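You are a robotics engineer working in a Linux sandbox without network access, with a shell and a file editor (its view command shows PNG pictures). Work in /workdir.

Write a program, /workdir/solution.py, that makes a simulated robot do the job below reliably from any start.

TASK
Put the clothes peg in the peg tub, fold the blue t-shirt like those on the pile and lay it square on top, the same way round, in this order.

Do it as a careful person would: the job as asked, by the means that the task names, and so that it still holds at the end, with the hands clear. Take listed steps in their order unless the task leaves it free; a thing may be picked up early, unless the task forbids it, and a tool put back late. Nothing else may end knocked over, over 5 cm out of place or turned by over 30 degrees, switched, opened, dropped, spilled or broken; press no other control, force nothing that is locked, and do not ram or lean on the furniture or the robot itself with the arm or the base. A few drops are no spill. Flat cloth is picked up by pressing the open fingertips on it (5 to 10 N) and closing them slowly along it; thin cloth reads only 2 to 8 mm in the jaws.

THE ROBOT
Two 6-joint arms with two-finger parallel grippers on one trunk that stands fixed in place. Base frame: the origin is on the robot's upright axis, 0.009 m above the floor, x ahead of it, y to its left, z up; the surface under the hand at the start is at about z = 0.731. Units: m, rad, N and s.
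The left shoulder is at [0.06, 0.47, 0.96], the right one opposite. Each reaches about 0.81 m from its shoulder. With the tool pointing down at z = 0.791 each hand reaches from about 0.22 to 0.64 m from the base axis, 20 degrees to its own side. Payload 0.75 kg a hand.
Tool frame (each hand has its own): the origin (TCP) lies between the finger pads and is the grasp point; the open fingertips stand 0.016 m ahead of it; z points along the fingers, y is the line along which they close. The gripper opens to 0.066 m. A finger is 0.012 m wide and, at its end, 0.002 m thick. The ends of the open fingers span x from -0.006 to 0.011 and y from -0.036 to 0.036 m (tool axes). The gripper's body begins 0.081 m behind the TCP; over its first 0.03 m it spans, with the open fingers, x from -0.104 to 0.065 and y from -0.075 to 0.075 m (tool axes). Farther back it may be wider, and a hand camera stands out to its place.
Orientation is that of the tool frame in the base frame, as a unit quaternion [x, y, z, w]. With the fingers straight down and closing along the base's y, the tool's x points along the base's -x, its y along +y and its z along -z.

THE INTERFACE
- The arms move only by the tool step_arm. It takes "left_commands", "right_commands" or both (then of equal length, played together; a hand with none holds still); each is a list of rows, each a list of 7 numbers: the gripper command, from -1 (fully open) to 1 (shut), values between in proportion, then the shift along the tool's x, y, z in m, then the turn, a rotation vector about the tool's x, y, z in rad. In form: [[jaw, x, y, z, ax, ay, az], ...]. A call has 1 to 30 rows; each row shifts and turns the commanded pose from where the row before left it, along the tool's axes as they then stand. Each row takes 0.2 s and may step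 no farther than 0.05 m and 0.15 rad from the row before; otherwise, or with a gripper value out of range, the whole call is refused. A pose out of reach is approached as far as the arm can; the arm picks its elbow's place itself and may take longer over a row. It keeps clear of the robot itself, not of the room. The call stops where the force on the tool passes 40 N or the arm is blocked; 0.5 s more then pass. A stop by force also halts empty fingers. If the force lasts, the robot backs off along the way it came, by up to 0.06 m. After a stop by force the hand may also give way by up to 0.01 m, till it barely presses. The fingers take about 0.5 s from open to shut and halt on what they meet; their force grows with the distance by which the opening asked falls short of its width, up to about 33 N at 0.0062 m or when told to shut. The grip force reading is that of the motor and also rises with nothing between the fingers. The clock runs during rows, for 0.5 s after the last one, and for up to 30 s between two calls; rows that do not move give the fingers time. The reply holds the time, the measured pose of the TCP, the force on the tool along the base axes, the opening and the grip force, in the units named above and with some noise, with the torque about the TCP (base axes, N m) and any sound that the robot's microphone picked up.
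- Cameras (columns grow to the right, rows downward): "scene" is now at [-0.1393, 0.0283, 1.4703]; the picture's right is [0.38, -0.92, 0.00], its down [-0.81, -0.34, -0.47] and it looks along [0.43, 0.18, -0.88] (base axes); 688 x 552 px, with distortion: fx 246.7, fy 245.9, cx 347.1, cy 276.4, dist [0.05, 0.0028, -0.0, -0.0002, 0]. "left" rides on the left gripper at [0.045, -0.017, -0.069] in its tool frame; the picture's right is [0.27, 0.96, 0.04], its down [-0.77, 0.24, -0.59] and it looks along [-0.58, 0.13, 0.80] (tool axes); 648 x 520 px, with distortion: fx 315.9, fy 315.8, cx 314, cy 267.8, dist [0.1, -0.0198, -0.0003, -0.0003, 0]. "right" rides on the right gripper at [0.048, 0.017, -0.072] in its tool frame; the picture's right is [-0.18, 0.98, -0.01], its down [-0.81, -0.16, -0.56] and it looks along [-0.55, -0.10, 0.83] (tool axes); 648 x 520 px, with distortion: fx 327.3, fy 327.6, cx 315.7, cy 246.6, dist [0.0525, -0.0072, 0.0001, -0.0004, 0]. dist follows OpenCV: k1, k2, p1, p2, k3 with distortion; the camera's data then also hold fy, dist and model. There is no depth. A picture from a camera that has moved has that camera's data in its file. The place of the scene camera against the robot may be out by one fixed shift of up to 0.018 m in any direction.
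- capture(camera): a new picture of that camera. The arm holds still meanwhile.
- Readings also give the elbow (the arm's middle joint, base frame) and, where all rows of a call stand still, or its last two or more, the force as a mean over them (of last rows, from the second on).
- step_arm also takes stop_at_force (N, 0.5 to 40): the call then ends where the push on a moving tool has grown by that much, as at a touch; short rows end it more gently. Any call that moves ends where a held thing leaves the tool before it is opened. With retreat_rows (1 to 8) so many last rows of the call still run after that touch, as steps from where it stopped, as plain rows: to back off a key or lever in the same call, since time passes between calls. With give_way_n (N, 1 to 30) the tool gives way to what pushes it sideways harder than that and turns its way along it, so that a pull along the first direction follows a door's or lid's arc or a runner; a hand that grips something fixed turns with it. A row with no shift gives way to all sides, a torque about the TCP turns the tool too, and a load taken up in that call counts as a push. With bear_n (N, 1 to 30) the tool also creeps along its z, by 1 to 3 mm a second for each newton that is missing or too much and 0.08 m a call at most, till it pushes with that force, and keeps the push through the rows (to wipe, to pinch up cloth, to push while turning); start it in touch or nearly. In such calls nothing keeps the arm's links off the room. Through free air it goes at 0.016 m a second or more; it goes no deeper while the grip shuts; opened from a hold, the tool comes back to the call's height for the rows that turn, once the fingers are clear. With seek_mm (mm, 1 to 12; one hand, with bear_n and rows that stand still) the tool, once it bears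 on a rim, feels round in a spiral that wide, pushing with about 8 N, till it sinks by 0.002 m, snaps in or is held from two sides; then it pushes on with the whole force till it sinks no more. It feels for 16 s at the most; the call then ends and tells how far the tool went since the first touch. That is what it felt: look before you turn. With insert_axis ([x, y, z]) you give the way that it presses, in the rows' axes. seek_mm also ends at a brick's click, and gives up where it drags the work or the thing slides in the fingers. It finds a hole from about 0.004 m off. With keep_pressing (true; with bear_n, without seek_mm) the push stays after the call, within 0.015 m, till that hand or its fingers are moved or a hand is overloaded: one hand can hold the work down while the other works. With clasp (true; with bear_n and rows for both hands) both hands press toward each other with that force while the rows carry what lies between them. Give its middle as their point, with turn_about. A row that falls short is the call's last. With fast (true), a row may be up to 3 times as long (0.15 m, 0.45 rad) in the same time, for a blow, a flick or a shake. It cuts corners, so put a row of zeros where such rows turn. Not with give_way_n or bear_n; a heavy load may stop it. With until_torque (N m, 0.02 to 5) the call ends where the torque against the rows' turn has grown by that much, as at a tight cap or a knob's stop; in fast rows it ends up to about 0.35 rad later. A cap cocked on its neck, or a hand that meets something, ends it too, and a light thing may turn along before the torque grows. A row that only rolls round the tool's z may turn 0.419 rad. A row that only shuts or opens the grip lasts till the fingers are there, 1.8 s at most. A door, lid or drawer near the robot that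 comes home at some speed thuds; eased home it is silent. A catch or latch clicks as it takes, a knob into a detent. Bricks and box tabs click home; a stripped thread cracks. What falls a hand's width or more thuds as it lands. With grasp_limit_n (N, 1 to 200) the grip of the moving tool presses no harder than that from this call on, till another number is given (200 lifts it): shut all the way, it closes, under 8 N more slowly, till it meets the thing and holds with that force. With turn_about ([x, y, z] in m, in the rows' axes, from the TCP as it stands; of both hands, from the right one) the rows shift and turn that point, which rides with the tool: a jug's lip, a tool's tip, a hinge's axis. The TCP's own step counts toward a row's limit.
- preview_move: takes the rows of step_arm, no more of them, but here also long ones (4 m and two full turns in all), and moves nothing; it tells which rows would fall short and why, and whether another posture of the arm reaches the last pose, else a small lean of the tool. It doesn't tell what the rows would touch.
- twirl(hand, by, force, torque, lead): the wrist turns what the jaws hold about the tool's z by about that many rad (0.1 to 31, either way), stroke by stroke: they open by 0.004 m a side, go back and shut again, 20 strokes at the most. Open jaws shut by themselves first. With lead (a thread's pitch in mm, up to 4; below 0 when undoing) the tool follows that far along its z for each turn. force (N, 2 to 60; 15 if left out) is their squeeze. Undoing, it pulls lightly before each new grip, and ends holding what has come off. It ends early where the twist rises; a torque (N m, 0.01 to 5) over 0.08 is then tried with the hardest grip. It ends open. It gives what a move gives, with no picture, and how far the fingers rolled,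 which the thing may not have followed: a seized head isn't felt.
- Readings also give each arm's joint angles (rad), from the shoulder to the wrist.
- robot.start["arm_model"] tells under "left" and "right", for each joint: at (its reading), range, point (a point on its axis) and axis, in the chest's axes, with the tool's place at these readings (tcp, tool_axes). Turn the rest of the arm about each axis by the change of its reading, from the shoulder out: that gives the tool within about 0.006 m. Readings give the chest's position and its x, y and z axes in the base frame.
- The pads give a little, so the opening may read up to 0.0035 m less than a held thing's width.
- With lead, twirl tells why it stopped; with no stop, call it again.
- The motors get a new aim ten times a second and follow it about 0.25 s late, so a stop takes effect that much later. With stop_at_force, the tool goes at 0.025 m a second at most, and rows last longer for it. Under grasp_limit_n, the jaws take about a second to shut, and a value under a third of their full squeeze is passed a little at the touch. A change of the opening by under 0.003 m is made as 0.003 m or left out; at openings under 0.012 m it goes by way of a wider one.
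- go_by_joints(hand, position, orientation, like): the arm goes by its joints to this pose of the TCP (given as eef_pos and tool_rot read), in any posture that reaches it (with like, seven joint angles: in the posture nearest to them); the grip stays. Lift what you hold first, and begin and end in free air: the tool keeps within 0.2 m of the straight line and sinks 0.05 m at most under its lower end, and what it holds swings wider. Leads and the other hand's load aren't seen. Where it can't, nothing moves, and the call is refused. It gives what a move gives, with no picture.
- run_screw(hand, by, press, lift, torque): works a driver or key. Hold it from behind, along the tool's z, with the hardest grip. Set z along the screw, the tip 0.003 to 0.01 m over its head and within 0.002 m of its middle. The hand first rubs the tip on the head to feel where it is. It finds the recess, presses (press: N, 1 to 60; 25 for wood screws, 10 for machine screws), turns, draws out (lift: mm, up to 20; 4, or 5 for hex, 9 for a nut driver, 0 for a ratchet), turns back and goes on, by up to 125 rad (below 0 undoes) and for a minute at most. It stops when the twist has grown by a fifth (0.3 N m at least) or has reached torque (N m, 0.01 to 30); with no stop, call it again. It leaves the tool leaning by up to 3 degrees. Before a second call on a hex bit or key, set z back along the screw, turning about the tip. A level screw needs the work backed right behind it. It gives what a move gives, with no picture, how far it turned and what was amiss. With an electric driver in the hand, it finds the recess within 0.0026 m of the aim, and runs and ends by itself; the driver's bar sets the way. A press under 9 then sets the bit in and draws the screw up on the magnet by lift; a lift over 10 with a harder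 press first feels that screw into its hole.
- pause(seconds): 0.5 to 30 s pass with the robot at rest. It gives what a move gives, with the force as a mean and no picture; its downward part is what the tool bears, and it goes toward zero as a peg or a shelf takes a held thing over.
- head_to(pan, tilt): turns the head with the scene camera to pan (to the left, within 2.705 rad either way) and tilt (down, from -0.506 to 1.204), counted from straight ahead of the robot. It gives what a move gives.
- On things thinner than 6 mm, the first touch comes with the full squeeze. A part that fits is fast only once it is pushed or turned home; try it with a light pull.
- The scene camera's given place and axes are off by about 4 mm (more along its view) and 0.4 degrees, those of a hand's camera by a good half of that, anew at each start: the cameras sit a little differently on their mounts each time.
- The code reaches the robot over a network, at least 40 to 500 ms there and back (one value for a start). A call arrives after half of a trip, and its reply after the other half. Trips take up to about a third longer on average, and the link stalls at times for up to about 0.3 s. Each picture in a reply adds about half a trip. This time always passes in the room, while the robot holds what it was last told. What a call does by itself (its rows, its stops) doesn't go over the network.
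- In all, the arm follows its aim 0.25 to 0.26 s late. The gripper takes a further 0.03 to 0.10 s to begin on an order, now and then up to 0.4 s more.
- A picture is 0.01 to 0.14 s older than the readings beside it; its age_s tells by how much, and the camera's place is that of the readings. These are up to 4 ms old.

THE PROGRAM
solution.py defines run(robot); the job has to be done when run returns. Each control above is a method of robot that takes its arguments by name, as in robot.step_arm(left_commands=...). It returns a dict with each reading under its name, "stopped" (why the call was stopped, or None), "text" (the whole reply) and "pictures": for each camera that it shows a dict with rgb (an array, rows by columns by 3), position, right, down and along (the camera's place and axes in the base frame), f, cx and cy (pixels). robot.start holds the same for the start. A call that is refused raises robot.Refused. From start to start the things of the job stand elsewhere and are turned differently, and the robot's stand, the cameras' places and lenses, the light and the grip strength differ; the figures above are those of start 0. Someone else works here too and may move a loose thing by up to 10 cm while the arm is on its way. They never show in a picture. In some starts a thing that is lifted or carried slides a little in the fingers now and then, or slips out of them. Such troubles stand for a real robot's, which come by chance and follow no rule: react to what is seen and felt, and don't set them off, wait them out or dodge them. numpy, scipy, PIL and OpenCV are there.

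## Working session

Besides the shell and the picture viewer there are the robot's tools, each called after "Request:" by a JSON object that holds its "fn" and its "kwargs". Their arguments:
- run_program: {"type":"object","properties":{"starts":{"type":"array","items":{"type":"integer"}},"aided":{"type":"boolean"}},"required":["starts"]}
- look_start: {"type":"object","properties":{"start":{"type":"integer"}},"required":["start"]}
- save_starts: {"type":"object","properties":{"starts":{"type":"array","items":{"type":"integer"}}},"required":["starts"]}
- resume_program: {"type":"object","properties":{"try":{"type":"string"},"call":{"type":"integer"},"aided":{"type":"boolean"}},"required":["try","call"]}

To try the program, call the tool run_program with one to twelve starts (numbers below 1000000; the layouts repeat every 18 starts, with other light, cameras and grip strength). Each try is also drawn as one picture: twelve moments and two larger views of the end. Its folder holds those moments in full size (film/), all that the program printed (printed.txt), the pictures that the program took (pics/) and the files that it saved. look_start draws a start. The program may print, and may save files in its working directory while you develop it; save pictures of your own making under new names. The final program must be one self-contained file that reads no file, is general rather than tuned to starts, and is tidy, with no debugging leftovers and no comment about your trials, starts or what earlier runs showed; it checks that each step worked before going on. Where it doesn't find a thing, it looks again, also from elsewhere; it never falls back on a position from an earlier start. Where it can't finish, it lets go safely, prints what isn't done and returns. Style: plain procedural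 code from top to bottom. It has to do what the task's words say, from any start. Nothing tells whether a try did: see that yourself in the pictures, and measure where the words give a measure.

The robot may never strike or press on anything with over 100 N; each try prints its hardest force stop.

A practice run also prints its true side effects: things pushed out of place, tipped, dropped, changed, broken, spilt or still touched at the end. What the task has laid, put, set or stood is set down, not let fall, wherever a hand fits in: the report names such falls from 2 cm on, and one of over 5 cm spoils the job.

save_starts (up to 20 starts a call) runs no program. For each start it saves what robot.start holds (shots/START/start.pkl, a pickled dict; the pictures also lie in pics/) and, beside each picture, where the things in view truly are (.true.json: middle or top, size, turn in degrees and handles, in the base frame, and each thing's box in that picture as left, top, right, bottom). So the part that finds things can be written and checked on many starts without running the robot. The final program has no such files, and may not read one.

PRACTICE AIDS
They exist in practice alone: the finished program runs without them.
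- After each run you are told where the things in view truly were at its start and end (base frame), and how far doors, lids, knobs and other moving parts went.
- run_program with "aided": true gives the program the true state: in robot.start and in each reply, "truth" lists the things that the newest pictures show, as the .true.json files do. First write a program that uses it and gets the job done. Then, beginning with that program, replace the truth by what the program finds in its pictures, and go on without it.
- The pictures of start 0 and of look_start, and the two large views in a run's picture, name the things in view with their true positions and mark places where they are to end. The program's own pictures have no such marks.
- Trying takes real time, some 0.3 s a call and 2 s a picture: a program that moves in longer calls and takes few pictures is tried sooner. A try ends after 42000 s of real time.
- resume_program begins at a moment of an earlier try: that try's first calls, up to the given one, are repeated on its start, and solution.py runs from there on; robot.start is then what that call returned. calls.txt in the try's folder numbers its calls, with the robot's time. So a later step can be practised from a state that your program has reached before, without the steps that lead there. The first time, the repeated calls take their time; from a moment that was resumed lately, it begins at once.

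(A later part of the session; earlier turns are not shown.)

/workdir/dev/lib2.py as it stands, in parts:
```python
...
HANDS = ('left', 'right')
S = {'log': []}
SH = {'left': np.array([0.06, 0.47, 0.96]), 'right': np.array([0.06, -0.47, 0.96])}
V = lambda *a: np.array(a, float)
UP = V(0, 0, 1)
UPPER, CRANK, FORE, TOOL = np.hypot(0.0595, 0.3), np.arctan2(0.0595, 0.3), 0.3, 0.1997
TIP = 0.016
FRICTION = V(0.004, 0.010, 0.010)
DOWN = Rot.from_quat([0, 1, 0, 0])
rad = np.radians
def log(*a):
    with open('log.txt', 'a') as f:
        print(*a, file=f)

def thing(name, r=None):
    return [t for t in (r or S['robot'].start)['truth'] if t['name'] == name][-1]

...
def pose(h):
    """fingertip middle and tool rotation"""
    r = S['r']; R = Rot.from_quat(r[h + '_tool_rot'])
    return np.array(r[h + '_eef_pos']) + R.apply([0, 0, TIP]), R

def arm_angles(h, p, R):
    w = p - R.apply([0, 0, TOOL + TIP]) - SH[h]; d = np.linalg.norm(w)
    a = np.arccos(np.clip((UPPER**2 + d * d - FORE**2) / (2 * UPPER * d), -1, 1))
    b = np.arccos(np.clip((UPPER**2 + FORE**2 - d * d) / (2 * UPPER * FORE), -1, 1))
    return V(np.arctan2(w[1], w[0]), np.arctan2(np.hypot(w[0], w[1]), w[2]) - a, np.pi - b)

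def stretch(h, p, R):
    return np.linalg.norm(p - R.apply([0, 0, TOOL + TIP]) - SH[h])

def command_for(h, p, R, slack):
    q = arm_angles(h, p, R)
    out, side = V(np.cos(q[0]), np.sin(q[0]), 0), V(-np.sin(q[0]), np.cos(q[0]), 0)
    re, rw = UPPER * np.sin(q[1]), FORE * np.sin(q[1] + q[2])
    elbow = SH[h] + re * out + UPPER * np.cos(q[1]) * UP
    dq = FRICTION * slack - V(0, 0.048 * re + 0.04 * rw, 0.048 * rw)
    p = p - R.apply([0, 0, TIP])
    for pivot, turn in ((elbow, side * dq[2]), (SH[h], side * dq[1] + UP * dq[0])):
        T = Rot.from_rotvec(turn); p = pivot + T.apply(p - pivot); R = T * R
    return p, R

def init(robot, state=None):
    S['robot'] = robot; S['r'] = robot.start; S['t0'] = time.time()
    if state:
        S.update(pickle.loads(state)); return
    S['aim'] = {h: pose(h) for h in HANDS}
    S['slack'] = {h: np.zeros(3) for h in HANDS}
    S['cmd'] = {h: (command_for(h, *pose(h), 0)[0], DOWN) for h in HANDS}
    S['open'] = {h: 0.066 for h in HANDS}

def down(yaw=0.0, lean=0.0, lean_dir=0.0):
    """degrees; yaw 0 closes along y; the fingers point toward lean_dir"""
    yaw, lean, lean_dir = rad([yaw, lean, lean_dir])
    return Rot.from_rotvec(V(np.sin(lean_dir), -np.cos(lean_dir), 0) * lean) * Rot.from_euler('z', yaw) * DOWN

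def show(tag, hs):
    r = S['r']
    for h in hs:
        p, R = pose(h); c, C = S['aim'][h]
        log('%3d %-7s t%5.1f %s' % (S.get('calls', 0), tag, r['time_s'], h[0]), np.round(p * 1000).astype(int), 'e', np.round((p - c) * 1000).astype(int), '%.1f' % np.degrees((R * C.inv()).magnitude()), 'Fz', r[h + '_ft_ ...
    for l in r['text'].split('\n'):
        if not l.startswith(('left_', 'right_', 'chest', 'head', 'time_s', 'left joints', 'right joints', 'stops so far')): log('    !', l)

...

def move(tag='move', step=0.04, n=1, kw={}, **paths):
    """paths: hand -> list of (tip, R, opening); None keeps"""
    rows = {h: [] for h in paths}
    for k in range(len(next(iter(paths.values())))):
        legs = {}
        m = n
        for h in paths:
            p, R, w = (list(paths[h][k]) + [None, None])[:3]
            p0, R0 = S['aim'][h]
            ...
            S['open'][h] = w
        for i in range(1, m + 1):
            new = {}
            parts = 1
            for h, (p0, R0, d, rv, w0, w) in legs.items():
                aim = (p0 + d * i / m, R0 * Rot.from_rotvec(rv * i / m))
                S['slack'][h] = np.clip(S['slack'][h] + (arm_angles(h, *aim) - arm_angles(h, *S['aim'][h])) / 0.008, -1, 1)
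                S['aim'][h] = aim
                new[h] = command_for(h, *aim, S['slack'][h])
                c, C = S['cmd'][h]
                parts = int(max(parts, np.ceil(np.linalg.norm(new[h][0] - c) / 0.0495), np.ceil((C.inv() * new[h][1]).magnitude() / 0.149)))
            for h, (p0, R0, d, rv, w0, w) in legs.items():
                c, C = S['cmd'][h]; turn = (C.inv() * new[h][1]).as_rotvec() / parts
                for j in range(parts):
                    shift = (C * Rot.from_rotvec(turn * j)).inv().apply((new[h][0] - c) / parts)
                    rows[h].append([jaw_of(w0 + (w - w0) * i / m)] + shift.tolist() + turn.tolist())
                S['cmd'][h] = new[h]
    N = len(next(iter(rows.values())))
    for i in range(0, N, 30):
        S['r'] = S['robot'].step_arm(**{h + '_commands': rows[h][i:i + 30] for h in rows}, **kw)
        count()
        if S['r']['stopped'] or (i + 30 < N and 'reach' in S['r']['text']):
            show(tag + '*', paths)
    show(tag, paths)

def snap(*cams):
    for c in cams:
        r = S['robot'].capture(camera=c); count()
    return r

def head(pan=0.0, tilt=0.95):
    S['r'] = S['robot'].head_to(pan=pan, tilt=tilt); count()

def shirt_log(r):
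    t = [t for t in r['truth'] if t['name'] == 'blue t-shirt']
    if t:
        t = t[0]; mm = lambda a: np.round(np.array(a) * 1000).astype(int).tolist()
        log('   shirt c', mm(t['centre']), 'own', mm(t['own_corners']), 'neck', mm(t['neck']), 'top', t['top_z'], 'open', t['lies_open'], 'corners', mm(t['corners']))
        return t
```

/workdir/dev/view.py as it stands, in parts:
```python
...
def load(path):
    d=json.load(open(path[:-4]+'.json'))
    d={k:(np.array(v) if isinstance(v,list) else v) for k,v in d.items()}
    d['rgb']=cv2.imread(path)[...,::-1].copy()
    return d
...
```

```bash
cd /workdir; sed -n 3,56p runs/007_start2/log.txt | cut -c1-230 | grep -v -E ' (wait|d1|d3) '; python3 - <<'E'
import pickle
D=pickle.load(open('runs/007_start2/D.pkl','rb'))
for i in (0,1,2,3,4,7,8,9,10,14,16,18,21,23,25): print(i,D[i][1]['right_ft_force'],D[i][1]['right_moment'],D[i][1]['right_joint angles'])
E
```

```text
  3 move    t  5.5 r [ 580 -400  748] e [ 0  0 -2] 0.6 Fz 1.0 w 29.9 s0.525
  4 d0      t  6.3 r [ 580 -400  736] e [ 0  0 -3] 0.6 Fz 0.7 w 29.9 s0.525
  6 d2      t  7.9 r [ 580 -400  735] e [ 0 -1  6] 0.5 Fz 12.7 w 29.8 s0.525
  8 d4      t  9.5 r [ 580 -400  734] e [ 0 -1 15] 0.2 Fz 25.9 w 29.8 s0.525
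  9 up      t 10.5 r [ 578 -400  778] e [-2  0 -7] 0.7 Fz -0.8 w 29.9 s0.526
 11 up      t 12.9 r [ 581 -400  858] e [ 1  0 -7] 0.5 Fz -0.2 w 29.9 s0.538
 12 move    t 15.3 r [ 618 -298  746] e [-2  2 -4] 0.7 Fz 0.9 w 29.9 s0.478
 13 d0      t 16.1 r [ 617 -298  741] e [-3  2  2] 0.8 Fz 11.6 w 29.8 s0.479
 15 d2      t 17.7 r [ 623 -296  741] e [ 3  4 16] 0.5 Fz 26.4 w 29.9 s0.480
 16 d3*     t 18.9 r [ 626 -295  741] e [ 6  5 23] 1.4 Fz 5.3 w 29.8 s0.481
    ! stopped in row 1 (right hand): the force on the tool passed its limit at 45 N (the readings are from after the stop); the commanded pose is now the measured one
    ! stopped in row 1 (right hand): the force on the tool passed its limit at 45 N (the readings are from after the stop); the commanded pose is now the measured one
 17 d4      t 19.6 r [ 628 -294  742] e [ 8  6 31] 1.7 Fz 7.0 w 29.9 s0.481
 18 up      t 20.6 r [ 622 -296  804] e [ 2  4 19] 0.8 Fz -0.4 w 29.9 s0.478
 20 up      t 23.0 r [ 622 -297  888] e [ 2  3 23] 1.6 Fz -0.7 w 29.9 s0.486
 21 move    t 24.8 r [ 702 -247  776] e [ 2  3 26] 0.8 Fz 0.4 w 29.9 s0.516
 22 d0      t 25.6 r [ 702 -247  765] e [ 2  3 26] 0.9 Fz 1.1 w 29.9 s0.518
 24 d2      t 27.2 r [ 703 -247  748] e [ 3  3 27] 0.9 Fz 0.0 w 29.9 s0.521
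 26 d4      t 28.8 r [ 710 -245  745] e [10  5 42] 2.4 Fz 11.2 w 29.8 s0.525
 27 up      t 30.0 r [ 703 -247  806] e [ 3  3 21] 0.8 Fz -1.9 w 29.9 s0.513
 29 up      t 32.4 r [ 701 -247  886] e [ 1  3 21] 1.0 Fz -1.0 w 29.9 s0.513
 30 move    t 34.0 r [ 745 -250  779] e [ 5  0 29] 1.0 Fz 2.0 w 29.9 s0.538
 31 d0      t 34.8 r [ 745 -250  767] e [ 5  0 28] 1.1 Fz 2.4 w 29.9 s0.540
 33 d2      t 36.4 r [ 745 -250  749] e [ 5  0 28] 1.1 Fz 1.2 w 29.9 s0.544
 35 d4      t 38.0 r [ 752 -248  748] e [12  2 45] 2.7 Fz 12.6 w 29.9 s0.549
 36 up      t 39.2 r [ 743 -251  804] e [ 3 -1 19] 1.0 Fz -1.6 w 29.9 s0.532
 38 up      t 41.6 r [ 742 -251  883] e [ 2 -1 18] 0.7 Fz -2.0 w 29.9 s0.528
 39 move    t 42.4 r [ 740 -250  883] e [160  50 133] 75.7 Fz -1.4 w 29.9 s0.523
    ! right hand out of reach, approached as far as the arm can: row 1 (row 1: the arm can't take that pose from this posture; short by 0.014 m and 0.105 rad)
 40 d0      t 43.2 r [ 743 -251  888] e [163  49 149] 75.4 Fz 0.5 w 29.9 s0.524
 42 d2      t 44.8 r [ 748 -251  880] e [168  49 153] 75.4 Fz 1.6 w 29.9 s0.525
 44 d4      t 46.4 r [ 752 -249  869] e [172  51 154] 75.3 Fz 1.9 w 29.9 s0.527
 45 up      t 47.4 r [ 725 -261  927] e [145  39 142] 75.9 Fz -0.9 w 29.9 s0.522
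 47 up      t 49.8 r [ 690 -273 1005] e [110  27 140] 75.6 Fz -0.1 w 29.9 s0.528
 48 move    t 51.2 r [ 718 -193 1029] e [268  -3 279] 82.3 Fz -1.1 w 29.9 s0.480
    ! right hand out of reach, approached as far as the arm can: row 3 (row 3: the arm is stretched; short by 0.02 m and 0.07 rad)
 49 d0      t 52.0 r [ 719 -193 1032] e [269  -3 293] 82.5 Fz 0.0 w 29.9 s0.480
    ! right hand out of reach, approached as far as the arm can: row 1 (row 1: the arm is stretched; short by 0.008 m and 0.0 rad)
0 [0.2, 0.0, 0.7] [0.0, 0.02, 0.0] [0.133, 0.871, 0.0, 1.244, 0.0, 1.028, -0.031]
1 [-3.6, -0.4, 6.4] [0.1, 0.1, 0.01] [0.133, 0.874, 0.0, 1.244, 0.0, 1.025, -0.031]
2 [-6.8, -0.6, 12.7] [0.16, 0.17, 0.03] [0.133, 0.874, 0.0, 1.244, 0.0, 1.025, -0.033]
3 [-13.1, -1.5, 20.5] [0.31, 0.17, 0.07] [0.133, 0.874, 0.0, 1.243, 0.0, 1.025, -0.035]
4 [-17.7, -2.5, 25.9] [0.41, 0.22, 0.2] [0.133, 0.876, 0.0, 1.241, 0.0, 1.026, -0.037]
7 [-11.2, -3.6, 11.6] [0.1, 0.26, 0.14] [0.297, 0.787, 0.0, 1.517, 0.016, 0.325, -0.009]
8 [-14.0, -4.6, 17.5] [0.17, 0.43, 0.26] [0.297, 0.791, 0.0, 1.515, 0.017, 0.311, -0.012]
9 [-20.4, -7.4, 26.4] [0.28, 0.64, 0.37] [0.298, 0.798, 0.0, 1.504, 0.003, 0.307, -0.005]
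10 [-2.3, -1.3, 5.3] [0.04, 0.13, 0.06] [0.298, 0.803, 0.0, 1.497, 0.012, 0.297, -0.014]
14 [-3.5, -0.9, 1.1] [-0.04, 0.04, -0.07] [0.333, 0.942, 0.0, 1.3, 0.031, 0.012, -0.03]
16 [-2.1, -1.2, 0.0] [-0.05, 0.05, -0.03] [0.333, 0.986, 0.0, 1.281, 0.031, -0.012, -0.03]
18 [-10.5, -4.0, 11.2] [0.15, 0.16, 0.14] [0.333, 1.014, 0.0, 1.25, 0.035, -0.037, -0.033]
21 [-4.1, -1.3, 2.4] [0.01, 0.01, 0.0] [0.311, 1.068, 0.0, 1.15, -0.01, -0.14, 0.01]
23 [-3.3, -1.8, 1.2] [0.0, 0.02, -0.04] [0.311, 1.114, 0.0, 1.126, -0.009, -0.164, 0.009]
25 [-9.3, -2.8, 12.6] [-0.33, 1.37, 0.01] [0.311, 1.143, 0.0, 1.087, -0.009, -0.18, 0.005]
```

```bash
cd /workdir; python3 - <<'E'
s=open('dev/lib2.py').read()
a=s.index('def command_for'); b=s.index('def init')
s=s[:a]+'''def command_for(h, p, R, slack, push=0.0):
    q = arm_angles(h, p, R)
    out, side = V(np.cos(q[0]), np.sin(q[0]), 0), V(-np.sin(q[0]), np.cos(q[0]), 0)
    re, rw = UPPER * np.sin(q[1]), FORE * np.sin(q[1] + q[2])
    elbow = SH[h] + re * out + UPPER * np.cos(q[1]) * UP
    wrist = p - R.apply([0, 0, TOOL + TIP])
    dq = FRICTION * slack - V(0, 0.048 * re + 0.04 * rw, 0.048 * rw)
    turns = [(wrist, np.cross(p - wrist, -push * UP) / 100),
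             (elbow, side * (dq[2] + push * ((p - elbow) @ out) / 227)),
             (SH[h], side * (dq[1] + push * ((p - SH[h]) @ out) / 265) + UP * dq[0])]
    p = p - R.apply([0, 0, TIP])
    for pivot, turn in turns:
        T = Rot.from_rotvec(turn); p = pivot + T.apply(p - pivot); R = T * R
    return p, R

def bearing(h, p):
    return np.degrees(np.arctan2(p[1] - SH[h][1], p[0] - SH[h][0]))

def least_lean(h, p, lean_dir=None, most=0.585):
    d = bearing(h, p) if lean_dir is None else lean_dir
    for lean in range(0, 90):
        if stretch(h, p, down(0, lean, d)) < most:
            return lean
    log('    ! cannot reach', h, p)
    return 75

def reach(h, p, yaw=None, lean=0):
    b = bearing(h, p)
    return down(b if yaw is None else yaw, max(lean, least_lean(h, p)), b)

def low(R, w):
    """height of the fingertips' middle over the surface that their lowest corner touches"""
    return -min(R.apply([x, y, 0])[2] for x in (-0.006, 0.011) for y in (-w / 2 - 0.002, w / 2 + 0.002))

def trim(hs, gain=1.0, rgain=0.3):
    for h in hs:
        p, R = pose(h); a, A = S['aim'][h]; c, C = S['cmd'][h]
        S['cmd'][h] = (c + gain * (p - a), Rot.from_rotvec((R * A.inv()).as_rotvec() * rgain) * C)

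def press(force=7.0, **at):
    """at: hand -> surface point; hands hover above it already"""
    hs = list(at)
    tgt = {h: at[h] + UP * low(S['aim'][h][1], S['open'][h]) for h in hs}
    move('hover', quiet=True, **{h: [(tgt[h] + UP * 0.014,)] for h in hs})
    trim(hs)
    for h in hs: S['push'][h] = force
    move('touch', quiet=True, n=2, **{h: [(tgt[h] + UP * 0.001,)] for h in hs})
    for i in range(5):
        todo = {}
        for h in hs:
            f = S['r'][h + '_ft_force'][2]; p = pose(h)[0]; a = S['aim'][h][0]
            if f < force * 0.7:
                todo[h] = [(a - UP * 0.0035,)]
            elif f > force * 1.5:
                todo[h] = [(V(a[0], a[1], a[2] + max(0.001, 0.7 * (p[2] - a[2]))),)]
        if not todo: break
        move('feel', quiet=True, **todo)
    show('press%d' % i, hs)

def unpress():
    S['push'] = {h: 0.0 for h in HANDS}

'''+s[b:]
s=s.replace("    S['open'] = {h: 0.066 for h in HANDS}\n","    S['open'] = {h: 0.066 for h in HANDS}\n    unpress()\n")
s=s.replace("command_for(h, *aim, S['slack'][h])","command_for(h, *aim, S['slack'][h], S['push'][h])")
s=s.replace("kw={}, **paths","kw={}, quiet=False, **paths")
a=s.index("        if S['r']['stopped'] or (i + 30"); b=s.index('def snap')
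s=s[:a]+'''        if S['r']['stopped'] or 'out of reach' in S['r']['text']:
            show(tag + '*', paths)
            for h in paths:
                p, R = S['aim'][h] = pose(h)
                S['cmd'][h] = (p - R.apply([0, 0, TIP]), R) if 'now the measured' in S['r']['text'] else command_for(h, p, R, S['slack'][h], S['push'][h])
            return False
    if not quiet: show(tag, paths)
    return True

'''+s[b:]
open('dev/lib2.py','w').write(s)
E
cat dev/lib2.py > solution.py; cat >> solution.py <<'E'

def run(robot):
    init(robot); head()
    zt=thing('clothes peg')['foot_top_z'][0]
    t=thing('blue t-shirt')
    k={673:0,664:1,656:2,650:3}[round(t['own_corners'][0][0]*1000)]
    rng=np.random.default_rng(k)
    move(quiet=True,left=[(V(.4,.2,.9),DOWN)],right=[(V(.4,-.2,.9),DOWN)])
    for i in range(9):
        c=np.array(t['own_corners']); hem=(c[0]+c[1])/2; hem[2]=zt
        u=np.array(t['neck'])-hem; u[2]=0; u/=np.linalg.norm(u); v=np.cross(u,UP)
        P=lambda a,b: hem+u*a+v*b
        w=[0.03,0.045,0.066][i//3]; style=(i+k)%3; force=[5,10][k%2]
        s=[0.05,0.2,0.36][i%3]
        a,b=P(s,0.115),P(s,-0.115)
        log('-- w',w,'style',style,'force',force,'s',s,'lean',least_lean('left',a),least_lean('right',b))
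        move(quiet=True,left=[(a+UP*.07,reach('left',a),w)],right=[(b+UP*.07,reach('right',b),w)])
        press(force,left=a,right=b)
        if style==0: move('close',quiet=True,left=[(None,None,0)],right=[(None,None,0)])
        else:
            ws=[(None,None,x) for x in list(np.arange(w,0.0125,-[0,0.004,0.009][style])[1:])+[0]]
            move('close',quiet=True,left=ws,right=ws)
        w1=[S['r'][h+'_gripper_width'] for h in HANDS]; f1=[S['r'][h+'_ft_force'][2] for h in HANDS]
        unpress()
        move('lift',quiet=True,step=0.02,left=[(a+UP*.04,)],right=[(b+UP*.04,)])
        log('   RES',w,style,force,s,w1,[S['r'][h+'_gripper_width'] for h in HANDS],f1)
        move('lay',quiet=True,step=0.02,left=[(a+UP*.008,),(None,None,w),(a+UP*.07,)],right=[(b+UP*.008,),(None,None,w),(b+UP*.07,)])
        t=shirt_log(snap('scene'))
    head(-2,0.0)
E
```

```text
(no output)
```

Request:
{"fn": "run_program", "kwargs": {"starts": [2,6,7,12], "aided": true}}

```text
start 2: the program ran to its end; ended at 192 s after 97 calls; force stops 0; side effects: none; picture: runs/008_start2/film.png
truly, at the start (base frame, m): clothes peg middle [0.546, -0.133, 0.743], turned 3.0 degrees; peg tub top [0.541, 0.366, 0.739], turned -102.0 degrees; blue t-shirt middle [0.438, 0.065, 0.737], its own corners (two of the hem, then the upper outer ends) [[0.673, -0.096, 0.737], [0.666, 0.236, 0.737], [0.318, 0.315, 0.738], [0.328, -0.189, 0.738]], the middle of its top edge [0.235, 0.061, 0.737], 100% lying open; oil bottle middle [0.385, 0.476, 0.79], turned -104.0 degrees; shaker cap middle [0.246, 0.43, 0.745], turned -131.0 degrees; peg tub middle [0.541, 0.366, 0.754], turned -102.0 degrees; vinegar bottle middle [0.465, 0.481, 0.79], turned -73.0 degrees; folded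 yellow t-shirt middle [0.37, -0.349, 0.766], turned -97.0 degrees; folded white t-shirt middle [0.368, -0.352, 0.745], turned -100.0 degrees; shaker cap middle [0.225, 0.555, 0.745], turned -72.0 degrees
truly, at the end (base frame, m): clothes peg middle [0.546, -0.133, 0.743], turned 3.0 degrees; peg tub top [0.541, 0.366, 0.739], turned -102.0 degrees; blue t-shirt middle [0.456, 0.061, 0.74], its own corners (two of the hem, then the upper outer ends) [[0.651, -0.091, 0.738], [0.655, 0.229, 0.74], [0.304, 0.271, 0.738], [0.368, -0.179, 0.736]], the middle of its top edge [0.275, 0.051, 0.737], 89% lying open; shaker cap middle [0.246, 0.43, 0.745], turned -131.0 degrees; peg tub middle [0.541, 0.366, 0.754], turned -102.0 degrees; oil bottle middle [0.385, 0.476, 0.79], turned -104.0 degrees; vinegar bottle middle [0.465, 0.481, 0.79], turned -73.0 degrees

start 6: the program ran to its end; ended at 153 s after 86 calls; force stops 0; side effects: none; picture: runs/008_start6/film.png
truly, at the start (base frame, m): clothes peg middle [0.554, -0.206, 0.743], turned 8.0 degrees; peg tub top [0.588, 0.268, 0.738], turned -111.0 degrees; blue t-shirt middle [0.446, 0.02, 0.736], its own corners (two of the hem, then the upper outer ends) [[0.664, -0.163, 0.736], [0.689, 0.169, 0.736], [0.351, 0.281, 0.737], [0.312, -0.222, 0.737]], the middle of its top edge [0.243, 0.036, 0.736], 100% lying open; oil bottle middle [0.404, 0.397, 0.788], turned -90.0 degrees; vinegar bottle middle [0.507, 0.378, 0.788], turned -96.0 degrees; peg tub middle [0.588, 0.268, 0.754], turned -111.0 degrees; folded yellow t-shirt middle [0.366, -0.365, 0.765], turned -94.0 degrees; shaker cap middle [0.282, 0.401, 0.744], turned -75.0 degrees; folded white t-shirt middle [0.364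, -0.362, 0.744], turned -97.0 degrees; red cap middle [0.531, 0.445, 0.745], turned -39.0 degrees; shaker cap middle [0.3, 0.518, 0.744], turned -109.0 degrees
truly, at the end (base frame, m): peg tub top [0.588, 0.268, 0.738], turned -111.0 degrees; blue t-shirt middle [0.455, -0.012, 0.739], its own corners (two of the hem, then the upper outer ends) [[0.635, -0.126, 0.736], [0.674, 0.136, 0.739], [0.328, 0.21, 0.735], [0.322, -0.216, 0.735]], the middle of its top edge [0.275, -0.02, 0.736], 83% lying open; shaker cap middle [0.282, 0.401, 0.744], turned -75.0 degrees; oil bottle middle [0.404, 0.397, 0.788], turned -90.0 degrees; peg tub middle [0.588, 0.268, 0.754], turned -111.0 degrees; vinegar bottle middle [0.507, 0.378, 0.788], turned -96.0 degrees

start 7: the program ran to its end; ended at 187 s after 104 calls; force stops 0; side effects: none; picture: runs/008_start7/film.png
truly, at the start (base frame, m): clothes peg middle [0.531, -0.106, 0.747], turned -3.0 degrees; peg tub top [0.492, 0.349, 0.743], turned -72.0 degrees; blue t-shirt middle [0.413, 0.095, 0.741], its own corners (two of the hem, then the upper outer ends) [[0.656, -0.054, 0.74], [0.632, 0.278, 0.741], [0.28, 0.339, 0.742], [0.317, -0.165, 0.742]], the middle of its top edge [0.211, 0.081, 0.74], 100% lying open; peg tub middle [0.492, 0.349, 0.758], turned -72.0 degrees; folded yellow t-shirt middle [0.49, -0.296, 0.77], turned -76.0 degrees; folded white t-shirt middle [0.489, -0.287, 0.749], turned -79.0 degrees; oil bottle middle [0.293, 0.474, 0.795], turned -75.0 degrees; vinegar bottle middle [0.393, 0.504, 0.795], turned -79.0 degrees; shaker cap middle [0.236, 0.525, 0.749], turned -75.0 degrees
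truly, at the end (base frame, m): clothes peg middle [0.531, -0.106, 0.747], turned -3.0 degrees; peg tub top [0.492, 0.349, 0.743], turned -72.0 degrees; blue t-shirt middle [0.43, 0.096, 0.744], its own corners (two of the hem, then the upper outer ends) [[0.628, -0.048, 0.741], [0.601, 0.224, 0.74], [0.278, 0.299, 0.74], [0.343, -0.141, 0.745]], the middle of its top edge [0.255, 0.102, 0.74], 82% lying open; oil bottle middle [0.293, 0.474, 0.795], turned -75.0 degrees; peg tub middle [0.492, 0.349, 0.758], turned -72.0 degrees; vinegar bottle middle [0.393, 0.504, 0.795], turned -79.0 degrees; shaker cap middle [0.236, 0.525, 0.749], turned -75.0 degrees; cruet stand middle [0.33, 0.63, 0.814], turned -76.0 degrees; red cap middle [0.494, 0.567, 0.75], turned -41.0 degrees

start 12: the program ran to its end; ended at 138 s after 97 calls; force stops 0; side effects: none; picture: runs/008_start12/film.png
truly, at the start (base frame, m): clothes peg middle [0.462, -0.138, 0.746], turned 12.0 degrees; peg tub top [0.472, 0.372, 0.742], turned -57.0 degrees; blue t-shirt middle [0.41, 0.064, 0.74], its own corners (two of the hem, then the upper outer ends) [[0.65, -0.091, 0.74], [0.634, 0.242, 0.74], [0.284, 0.311, 0.741], [0.308, -0.193, 0.741]], the middle of its top edge [0.208, 0.055, 0.74], 100% lying open; peg tub middle [0.472, 0.372, 0.759], turned -57.0 degrees; vinegar bottle middle [0.427, 0.47, 0.788], turned -69.0 degrees; oil bottle middle [0.323, 0.46, 0.788], turned -103.0 degrees; folded yellow t-shirt middle [0.421, -0.323, 0.769], turned -84.0 degrees; folded white t-shirt middle [0.421, -0.318, 0.748], turned -87.0 degrees; red cap middle [0.464, 0.592, 0.748], turned -126.0 degrees; cruet stand middle [0.321, 0.615, 0.805], turned -97.0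 degrees
truly, at the end (base frame, m): clothes peg middle [0.462, -0.138, 0.746], turned 12.0 degrees; peg tub top [0.472, 0.372, 0.742], turned -57.0 degrees; blue t-shirt middle [0.437, 0.059, 0.744], its own corners (two of the hem, then the upper outer ends) [[0.63, -0.091, 0.74], [0.603, 0.172, 0.74], [0.281, 0.265, 0.739], [0.385, -0.174, 0.739]], the middle of its top edge [0.275, 0.049, 0.74], 80% lying open; peg tub middle [0.472, 0.372, 0.759], turned -57.0 degrees; oil bottle middle [0.323, 0.46, 0.788], turned -103.0 degrees; vinegar bottle middle [0.427, 0.47, 0.788], turned -69.0 degrees
```

```bash
cd /workdir; for r in runs/008_*; do echo $r; grep -E 'RES|!' $r/log.txt | cut -c1-150; done; grep press runs/008_start6/log.txt | head -6; W=400 C=4 python3 dev/view.py $(for r in runs/008_*; do echo $r -4; done) $(for r in runs/008_*; do echo $r -1; done)
```

```text
runs/008_start12
   RES 0.03 0 10 0.05 [0.0027, 0.0027] [0.0023, 0.0023] [10.6, 11.6]
   RES 0.03 1 10 0.2 [0.0046, 0.0034] [0.0027, 0.0011] [7.5, 9.8]
   RES 0.03 2 10 0.36 [0.0034, 0.003] [0.0034, 0.0027] [7.9, 6.7]
   RES 0.045 0 10 0.05 [0.0042, 0.0053] [0.0038, 0.003] [13.3, 9.4]
   RES 0.045 1 10 0.2 [0.0034, 0.0038] [0.0034, 0.0038] [9.8, 9.4]
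   RES 0.045 2 10 0.36 [0.0015, 0.0] [0.0015, 0.0] [15.0, 12.7]
   RES 0.066 0 10 0.05 [0.0034, 0.0034] [0.0034, 0.0034] [11.2, 11.4]
   RES 0.066 1 10 0.2 [0.0046, 0.003] [0.0046, 0.003] [10.4, 8.9]
    ! right hand out of reach, approached as far as the arm can: row 2 (row 2: the arm would meet the robot's body; short by 0.005 m and 0.0 rad)
   RES 0.066 2 10 0.36 [0.0, 0.0] [0.0, 0.0] [4.1, 9.0]
runs/008_start2
   RES 0.03 0 5 0.05 [0.0037, 0.0014] [0.0036, 0.0] [8.3, 4.4]
   RES 0.03 1 5 0.2 [0.0029, 0.0] [0.0029, 0.0] [6.0, 5.5]
    ! stopped in row 2 (right hand): the held thing left the tool; the commanded pose is now the measured one
   RES 0.03 2 5 0.36 [0.0034, 0.0017] [0.0032, 0.0] [3.9, 5.2]
   RES 0.045 0 5 0.05 [0.0032, 0.002] [0.0032, 0.002] [6.2, 7.3]
   RES 0.045 1 5 0.2 [0.0049, 0.0053] [0.0048, 0.0029] [5.7, 7.9]
   RES 0.045 2 5 0.36 [0.0031, 0.0022] [0.0029, 0.002] [8.1, 8.8]
   RES 0.066 0 5 0.05 [0.0036, 0.0056] [0.0036, 0.0053] [5.7, 4.3]
   RES 0.066 1 5 0.2 [0.0039, 0.0046] [0.0039, 0.0044] [2.0, 8.9]
   RES 0.066 2 5 0.36 [0.0015, 0.0] [0.0015, 0.0] [9.6, 9.8]
runs/008_start6
   RES 0.03 1 10 0.05 [0.0, 0.0017] [0.0, 0.0017] [11.0, 11.7]
   RES 0.03 2 10 0.2 [0.003, 0.0019] [0.0015, 0.0] [12.7, 10.5]
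   RES 0.03 0 10 0.36 [0.0, 0.0025] [0.0, 0.0019] [10.0, 11.6]
   RES 0.045 1 10 0.05 [0.0036, 0.0046] [0.0017, 0.003] [8.8, 11.9]
   RES 0.045 2 10 0.2 [0.0021, 0.0025] [0.0021, 0.0023] [7.6, 11.0]
   RES 0.045 0 10 0.36 [0.0019, 0.0027] [0.0017, 0.0027] [3.3, 13.9]
   RES 0.066 1 10 0.05 [0.0025, 0.0051] [0.0025, 0.0046] [7.9, 12.0]
   RES 0.066 2 10 0.2 [0.0036, 0.0034] [0.0036, 0.0034] [8.3, 11.5]
   RES 0.066 0 10 0.36 [0.0, 0.0015] [0.0, 0.0015] [5.8, 11.8]
runs/008_start7
   RES 0.03 2 5 0.05 [0.003, 0.0002] [0.0028, 0.0] [6.0, 2.7]
   RES 0.03 0 5 0.2 [0.003, 0.0016] [0.0028, 0.0] [7.6, 5.0]
   RES 0.03 1 5 0.36 [0.003, 0.0] [0.003, 0.0] [3.4, 5.0]
   RES 0.045 2 5 0.05 [0.0041, 0.0039] [0.0041, 0.0037] [3.2, 4.0]
   RES 0.045 0 5 0.2 [0.0039, 0.0023] [0.0037, 0.0021] [5.1, 7.8]
   RES 0.045 1 5 0.36 [0.003, 0.0] [0.0021, 0.0] [6.6, 1.4]
   RES 0.066 2 5 0.05 [0.0039, 0.0035] [0.0039, 0.0035] [9.1, 3.8]
   RES 0.066 0 5 0.2 [0.0039, 0.0023] [0.0039, 0.0023] [2.8, 5.4]
    ! right hand out of reach, approached as far as the arm can: row 1 (row 1: the arm would meet the robot's body; short by 0.004 m and 0.0 rad)
    ! right hand out of reach, approached as far as the arm can: row 1 (row 1: the arm would meet the robot's body; short by 0.003 m and 0.0 rad)
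    ! right hand out of reach, approached as far as the arm can: row 1 (row 1: the arm would meet the robot's body; short by 0.003 m and 0.0 rad)
    ! right hand out of reach, approached as far as the arm can: row 1 (row 1: the arm would meet the robot's body; short by 0.003 m and 0.0 rad)
    ! right hand out of reach, approached as far as the arm can: row 1 (row 1: the arm would meet the robot's body; short by 0.003 m and 0.0 rad)
    ! right hand out of reach, approached as far as the arm can: row 1 (row 1: the arm would meet the robot's body; short by 0.003 m and 0.0 rad)
   RES 0.066 1 5 0.36 [0.0016, 0.0] [0.0016, 0.0] [10.4, -0.2]
  5 press0  t  7.3 l [632 123 734] e [-4  2 -5] 1.0 Fz 12.5 w 29.8 s0.582
  5 press0  t  7.3 r [ 619 -109  738] e [ 1 -1 -1] 0.5 Fz 12.0 w 30.0 s0.585
 15 press3  t 20.9 l [476 136 732] e [-3  3 -3] 1.1 Fz 14.8 w 29.8 s0.538
 15 press3  t 20.9 r [469 -96 736] e [-3  1 -2] 0.6 Fz 13.8 w 29.8 s0.555
 25 press3  t 38.5 l [316 139 733] e [-3  5 -2] 1.0 Fz 12.3 w 29.5 s0.424
 25 press3  t 38.5 r [306 -99 736] e [-1 -3 -2] 0.6 Fz 14.3 w 30.0 s0.449
```

View /workdir/dev/t.png

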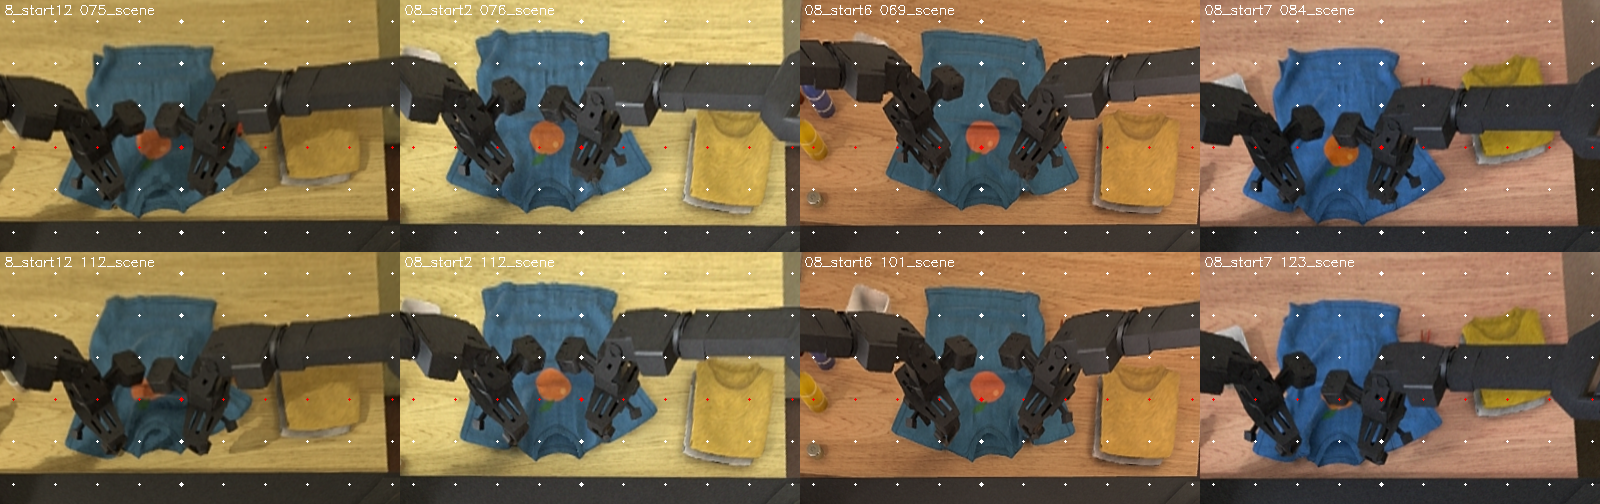

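```bash
cd /workdir
cat >> dev/lib2.py <<'E'

def fit(h, p, R, most=0.588):
    b = rad(bearing(h, p)); ax = V(np.sin(b), -np.cos(b), 0)
    for a in np.arange(0, 1.4, 0.01):
        Q = Rot.from_rotvec(ax * a) * R
        if stretch(h, p, Q) < most: return Q
    log('    ! cannot fit', h, p)
    return R

BODY = np.array([[x, y, -z - TIP] for x in (-0.03, 0.065) for y in (-0.075, 0.075) for z in (0.081, 0.12)] + [[-0.104, y, -z - TIP] for y in (-.03, .03) for z in (0.081, 0.12)])
def stand_gap(p, R):
    b = p + R.apply(BODY)
    return np.maximum(b[:, 0] - 0.17, b[:, 2] - 0.835).min()

def wrist_bend(h, p, R):
    q = arm_angles(h, p, R); a = q[1] + q[2]
    return np.degrees(np.arccos(np.clip(V(np.sin(a) * np.cos(q[0]), np.sin(a) * np.sin(q[0]), np.cos(a)) @ R.apply(UP), -1, 1)))

def pinch_pose(h, p, yaw, lean=0.0):
    best = None
    for dy in range(-60, 61, 5):
        for l in range(-40, 66, 5):
            c = abs(dy) + 0.3 * abs(l - lean) + max(0, abs(l) - 40)
            if best and c >= best[0]: continue
            R = down(yaw + dy, l, yaw + dy)
            if stretch(h, p, R) < 0.588 and stand_gap(p, R) > 0.02 and wrist_bend(h, p, R) > 14:
                best = (c, R, yaw + dy, l)
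    log('   pose', h, np.round(p, 3), best and best[2:])
    return best[1]

def grab(w=0.045, force=7.0, high=0.07, **at):
    """at: hand -> (point, R)"""
    move('over', quiet=True, **{h: [(p + UP * high, fit(h, p + UP * high, R), w), (p + UP * 0.035, fit(h, p + UP * .035, R))] for h, (p, R) in at.items()})
    press(force, **{h: at[h][0] for h in at})
    if S.get('handpics'): snap(*at)
    move('close', **{h: [(None, None, 0)] for h in at})
    unpress()

def carry(tag, step=0.03, **paths):
    return move(tag, step=step, **{h: [(p, fit(h, p, R)) for p, R in paths[h]] for h in paths})

def let_go(hs, w=0.03, away=None):
    move('letgo', quiet=True, **{h: [(None, None, w), (S['aim'][h][0] + UP * 0.07 + (away[h] if away else 0), fit(h, S['aim'][h][0] + UP * 0.07 + (away[h] if away else 0), S['aim'][h][1]))] for h in hs})

PARK = {'left': (V(0.36, 0.50, 0.98), down(0)), 'right': (V(0.36, -0.52, 0.98), down(0))}
def park(hs=HANDS):
    move('park', quiet=True, step=0.047, **{h: [(V(*S['aim'][h][0][:2] * 0.75 + PARK[h][0][:2] * 0.25, 0.93), fit(h, V(*S['aim'][h][0][:2] * 0.75 + PARK[h][0][:2] * 0.25, 0.93), S['aim'][h][1])), PARK[h]] for h in hs})
E
cat > dev/planU.py <<'E'

def tuck(P, v, side, near, far, inward, outward, H=0.17):
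    a, b = P(0.415, side * 0.095), P(0.025, side * 0.095)
    A, B = pinch_pose(near, a, 0), pinch_pose(far, b, 0)
    grab(**{near: (a, A), far: (b, B)})
    o = v * side; e = (b - a) / np.linalg.norm(b - a) * 0.002
    up = [(-0.1 * inward, 0.04), (-0.5 * inward, 0.7 * H), (-inward, H)]
    carry('lift', **{near: [(a - e + o * s + UP * z, A) for s, z in up], far: [(b + e + o * s + UP * z, B) for s, z in up]})
    snap('scene')
    T = inward + outward
    dn = [(-inward + 0.4 * T, 0.65 * H), (-inward + 0.8 * T, 0.28 * H), (outward, 0.012)]
    carry('lay', **{near: [(a - e + o * s + UP * z, A) for s, z in dn], far: [(b + e + o * s + UP * (z + .004), B) for s, z in dn]})
    snap('scene')
    let_go(HANDS)
    park()
    return shirt_log(snap('scene'))

def run(robot):
    init(robot); head()
    zt=S['zt']=thing('clothes peg')['foot_top_z'][0]
    t=thing('blue t-shirt')
    c=np.array(t['own_corners']); hem=(c[0]+c[1])/2; hem[2]=zt
    u=np.array(t['neck'])-hem; u[2]=0; u/=np.linalg.norm(u); v=np.cross(u,UP)
    P=lambda a,b: hem+u*a+v*b
    park()
    out=0.06
    t=tuck(P,v,-1,'left','right',0.12,out)
    n=np.array(t['neck']); n[2]=zt; hem=n-u*0.435
    t=tuck(P,v,1,'right','left',0.14,0.0)
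    n=np.array(t['neck']); n[2]=zt; hem=n-u*0.435
    a,b=P(0.222,0.08),P(0.222,-0.08)
    A,B=pinch_pose('left',a,-90,35),pinch_pose('right',b,90,35)
    grab(left=(a,A),right=(b,B))
    up=[(0,0.05),(0.05,0.25)]
    carry('lift',left=[(a+u*s+UP*z,A) for s,z in up],right=[(b+u*s+UP*z,B) for s,z in up])
    snap('scene')
    dn=[(0.17,0.25),(0.13,0.2),(0.03,0.1),(-0.06,0.02)]
    carry('lay',left=[(a+u*s+UP*z,A) for s,z in dn],right=[(b+u*s+UP*z,B) for s,z in dn])
    snap('scene')
    let_go(HANDS); park()
    shirt_log(snap('scene'))
E
cat dev/lib2.py dev/planU.py > solution.py
```

```text
(no output)
```

Request:
{"fn": "run_program", "kwargs": {"starts": [2,12], "aided": true}}

```text
start 2: the program ran to its end; ended at 77 s after 47 calls; force stops 0; side effects: none; picture: runs/009_start2/film.png
truly, at the start (base frame, m): clothes peg middle [0.546, -0.133, 0.743], turned 3.0 degrees; peg tub top [0.541, 0.366, 0.739], turned -102.0 degrees; blue t-shirt middle [0.438, 0.065, 0.737], its own corners (two of the hem, then the upper outer ends) [[0.673, -0.096, 0.737], [0.666, 0.236, 0.737], [0.318, 0.315, 0.738], [0.328, -0.189, 0.738]], the middle of its top edge [0.235, 0.061, 0.737], 100% lying open; oil bottle middle [0.385, 0.476, 0.79], turned -104.0 degrees; shaker cap middle [0.246, 0.43, 0.745], turned -131.0 degrees; peg tub middle [0.541, 0.366, 0.754], turned -102.0 degrees; vinegar bottle middle [0.465, 0.481, 0.79], turned -73.0 degrees; folded yellow t-shirt middle [0.37, -0.349, 0.766], turned -97.0 degrees; folded white t-shirt middle [0.368, -0.352, 0.745], turned -100.0 degrees; shaker cap middle [0.225, 0.555, 0.745], turned -72.0 degrees
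truly, at the end (base frame, m): clothes peg middle [0.544, -0.137, 0.743], turned -6.0 degrees; peg tub top [0.541, 0.366, 0.739], turned -102.0 degrees; blue t-shirt middle [0.395, -0.051, 0.755], its own corners (two of the hem, then the upper outer ends) [[0.341, -0.111, 0.739], [0.438, -0.076, 0.736], [0.31, 0.038, 0.739], [0.363, -0.033, 0.755]], the middle of its top edge [0.307, -0.085, 0.744], 26% lying open; oil bottle middle [0.385, 0.476, 0.79], turned -104.0 degrees; vinegar bottle middle [0.465, 0.481, 0.79], turned -73.0 degrees; cruet stand middle [0.378, 0.609, 0.809], turned -89.0 degrees; pepper shaker middle [0.256, 0.617, 0.763], turned -100.0 degrees; folded yellow t-shirt middle [0.37, -0.349, 0.766], turned -97.0 degrees; shaker cap middle [0.246, 0.43, 0.745], turned -131.0 degrees; shaker cap middle [0.225, 0.555, 0.745], turned -72.0 degrees; folded white t-shirt middle [0.368, -0.352, 0.745], turned -100.0 degrees; red cap middle [0.538, 0.557, 0.746], turned -97.0 degrees; salt shaker middle [0.232, 0.678, 0.763], turned -50.0 degrees; green cap middle [0.527, 0.627, 0.746], turned -91.0 degrees; peg tub middle [0.541, 0.366, 0.754], turned -102.0 degrees

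start 12: the program ran to its end; ended at 69 s after 40 calls; force stops 0; side effects: none; picture: runs/009_start12/film.png
truly, at the start (base frame, m): clothes peg middle [0.462, -0.138, 0.746], turned 12.0 degrees; peg tub top [0.472, 0.372, 0.742], turned -57.0 degrees; blue t-shirt middle [0.41, 0.064, 0.74], its own corners (two of the hem, then the upper outer ends) [[0.65, -0.091, 0.74], [0.634, 0.242, 0.74], [0.284, 0.311, 0.741], [0.308, -0.193, 0.741]], the middle of its top edge [0.208, 0.055, 0.74], 100% lying open; peg tub middle [0.472, 0.372, 0.759], turned -57.0 degrees; vinegar bottle middle [0.427, 0.47, 0.788], turned -69.0 degrees; oil bottle middle [0.323, 0.46, 0.788], turned -103.0 degrees; folded yellow t-shirt middle [0.421, -0.323, 0.769], turned -84.0 degrees; folded white t-shirt middle [0.421, -0.318, 0.748], turned -87.0 degrees; red cap middle [0.464, 0.592, 0.748], turned -126.0 degrees; cruet stand middle [0.321, 0.615, 0.805], turned -97.0 degrees
truly, at the end (base frame, m): clothes peg middle [0.462, -0.138, 0.746], turned 12.0 degrees; peg tub top [0.472, 0.372, 0.742], turned -57.0 degrees; blue t-shirt middle [0.381, -0.046, 0.758], its own corners (two of the hem, then the upper outer ends) [[0.336, -0.078, 0.745], [0.398, 0.005, 0.74], [0.277, 0.017, 0.739], [0.351, -0.047, 0.759]], the middle of its top edge [0.296, -0.063, 0.742], 23% lying open; oil bottle middle [0.323, 0.46, 0.788], turned -103.0 degrees; vinegar bottle middle [0.427, 0.47, 0.788], turned -69.0 degrees; cruet stand middle [0.321, 0.615, 0.805], turned -97.0 degrees; red cap middle [0.464, 0.592, 0.748], turned -126.0 degrees; peg tub middle [0.472, 0.372, 0.759], turned -57.0 degrees; folded yellow t-shirt middle [0.421, -0.323, 0.769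], turned -84.0 degrees; pepper shaker middle [0.213, 0.609, 0.763], turned -72.0 degrees; folded white t-shirt middle [0.421, -0.318, 0.748], turned -87.0 degrees; salt shaker middle [0.223, 0.679, 0.763], turned -79.0 degrees; green cap middle [0.468, 0.702, 0.748], turned -85.0 degrees; cruet leaflet middle [0.69, 0.719, 0.863], turned -87.0 degrees
```

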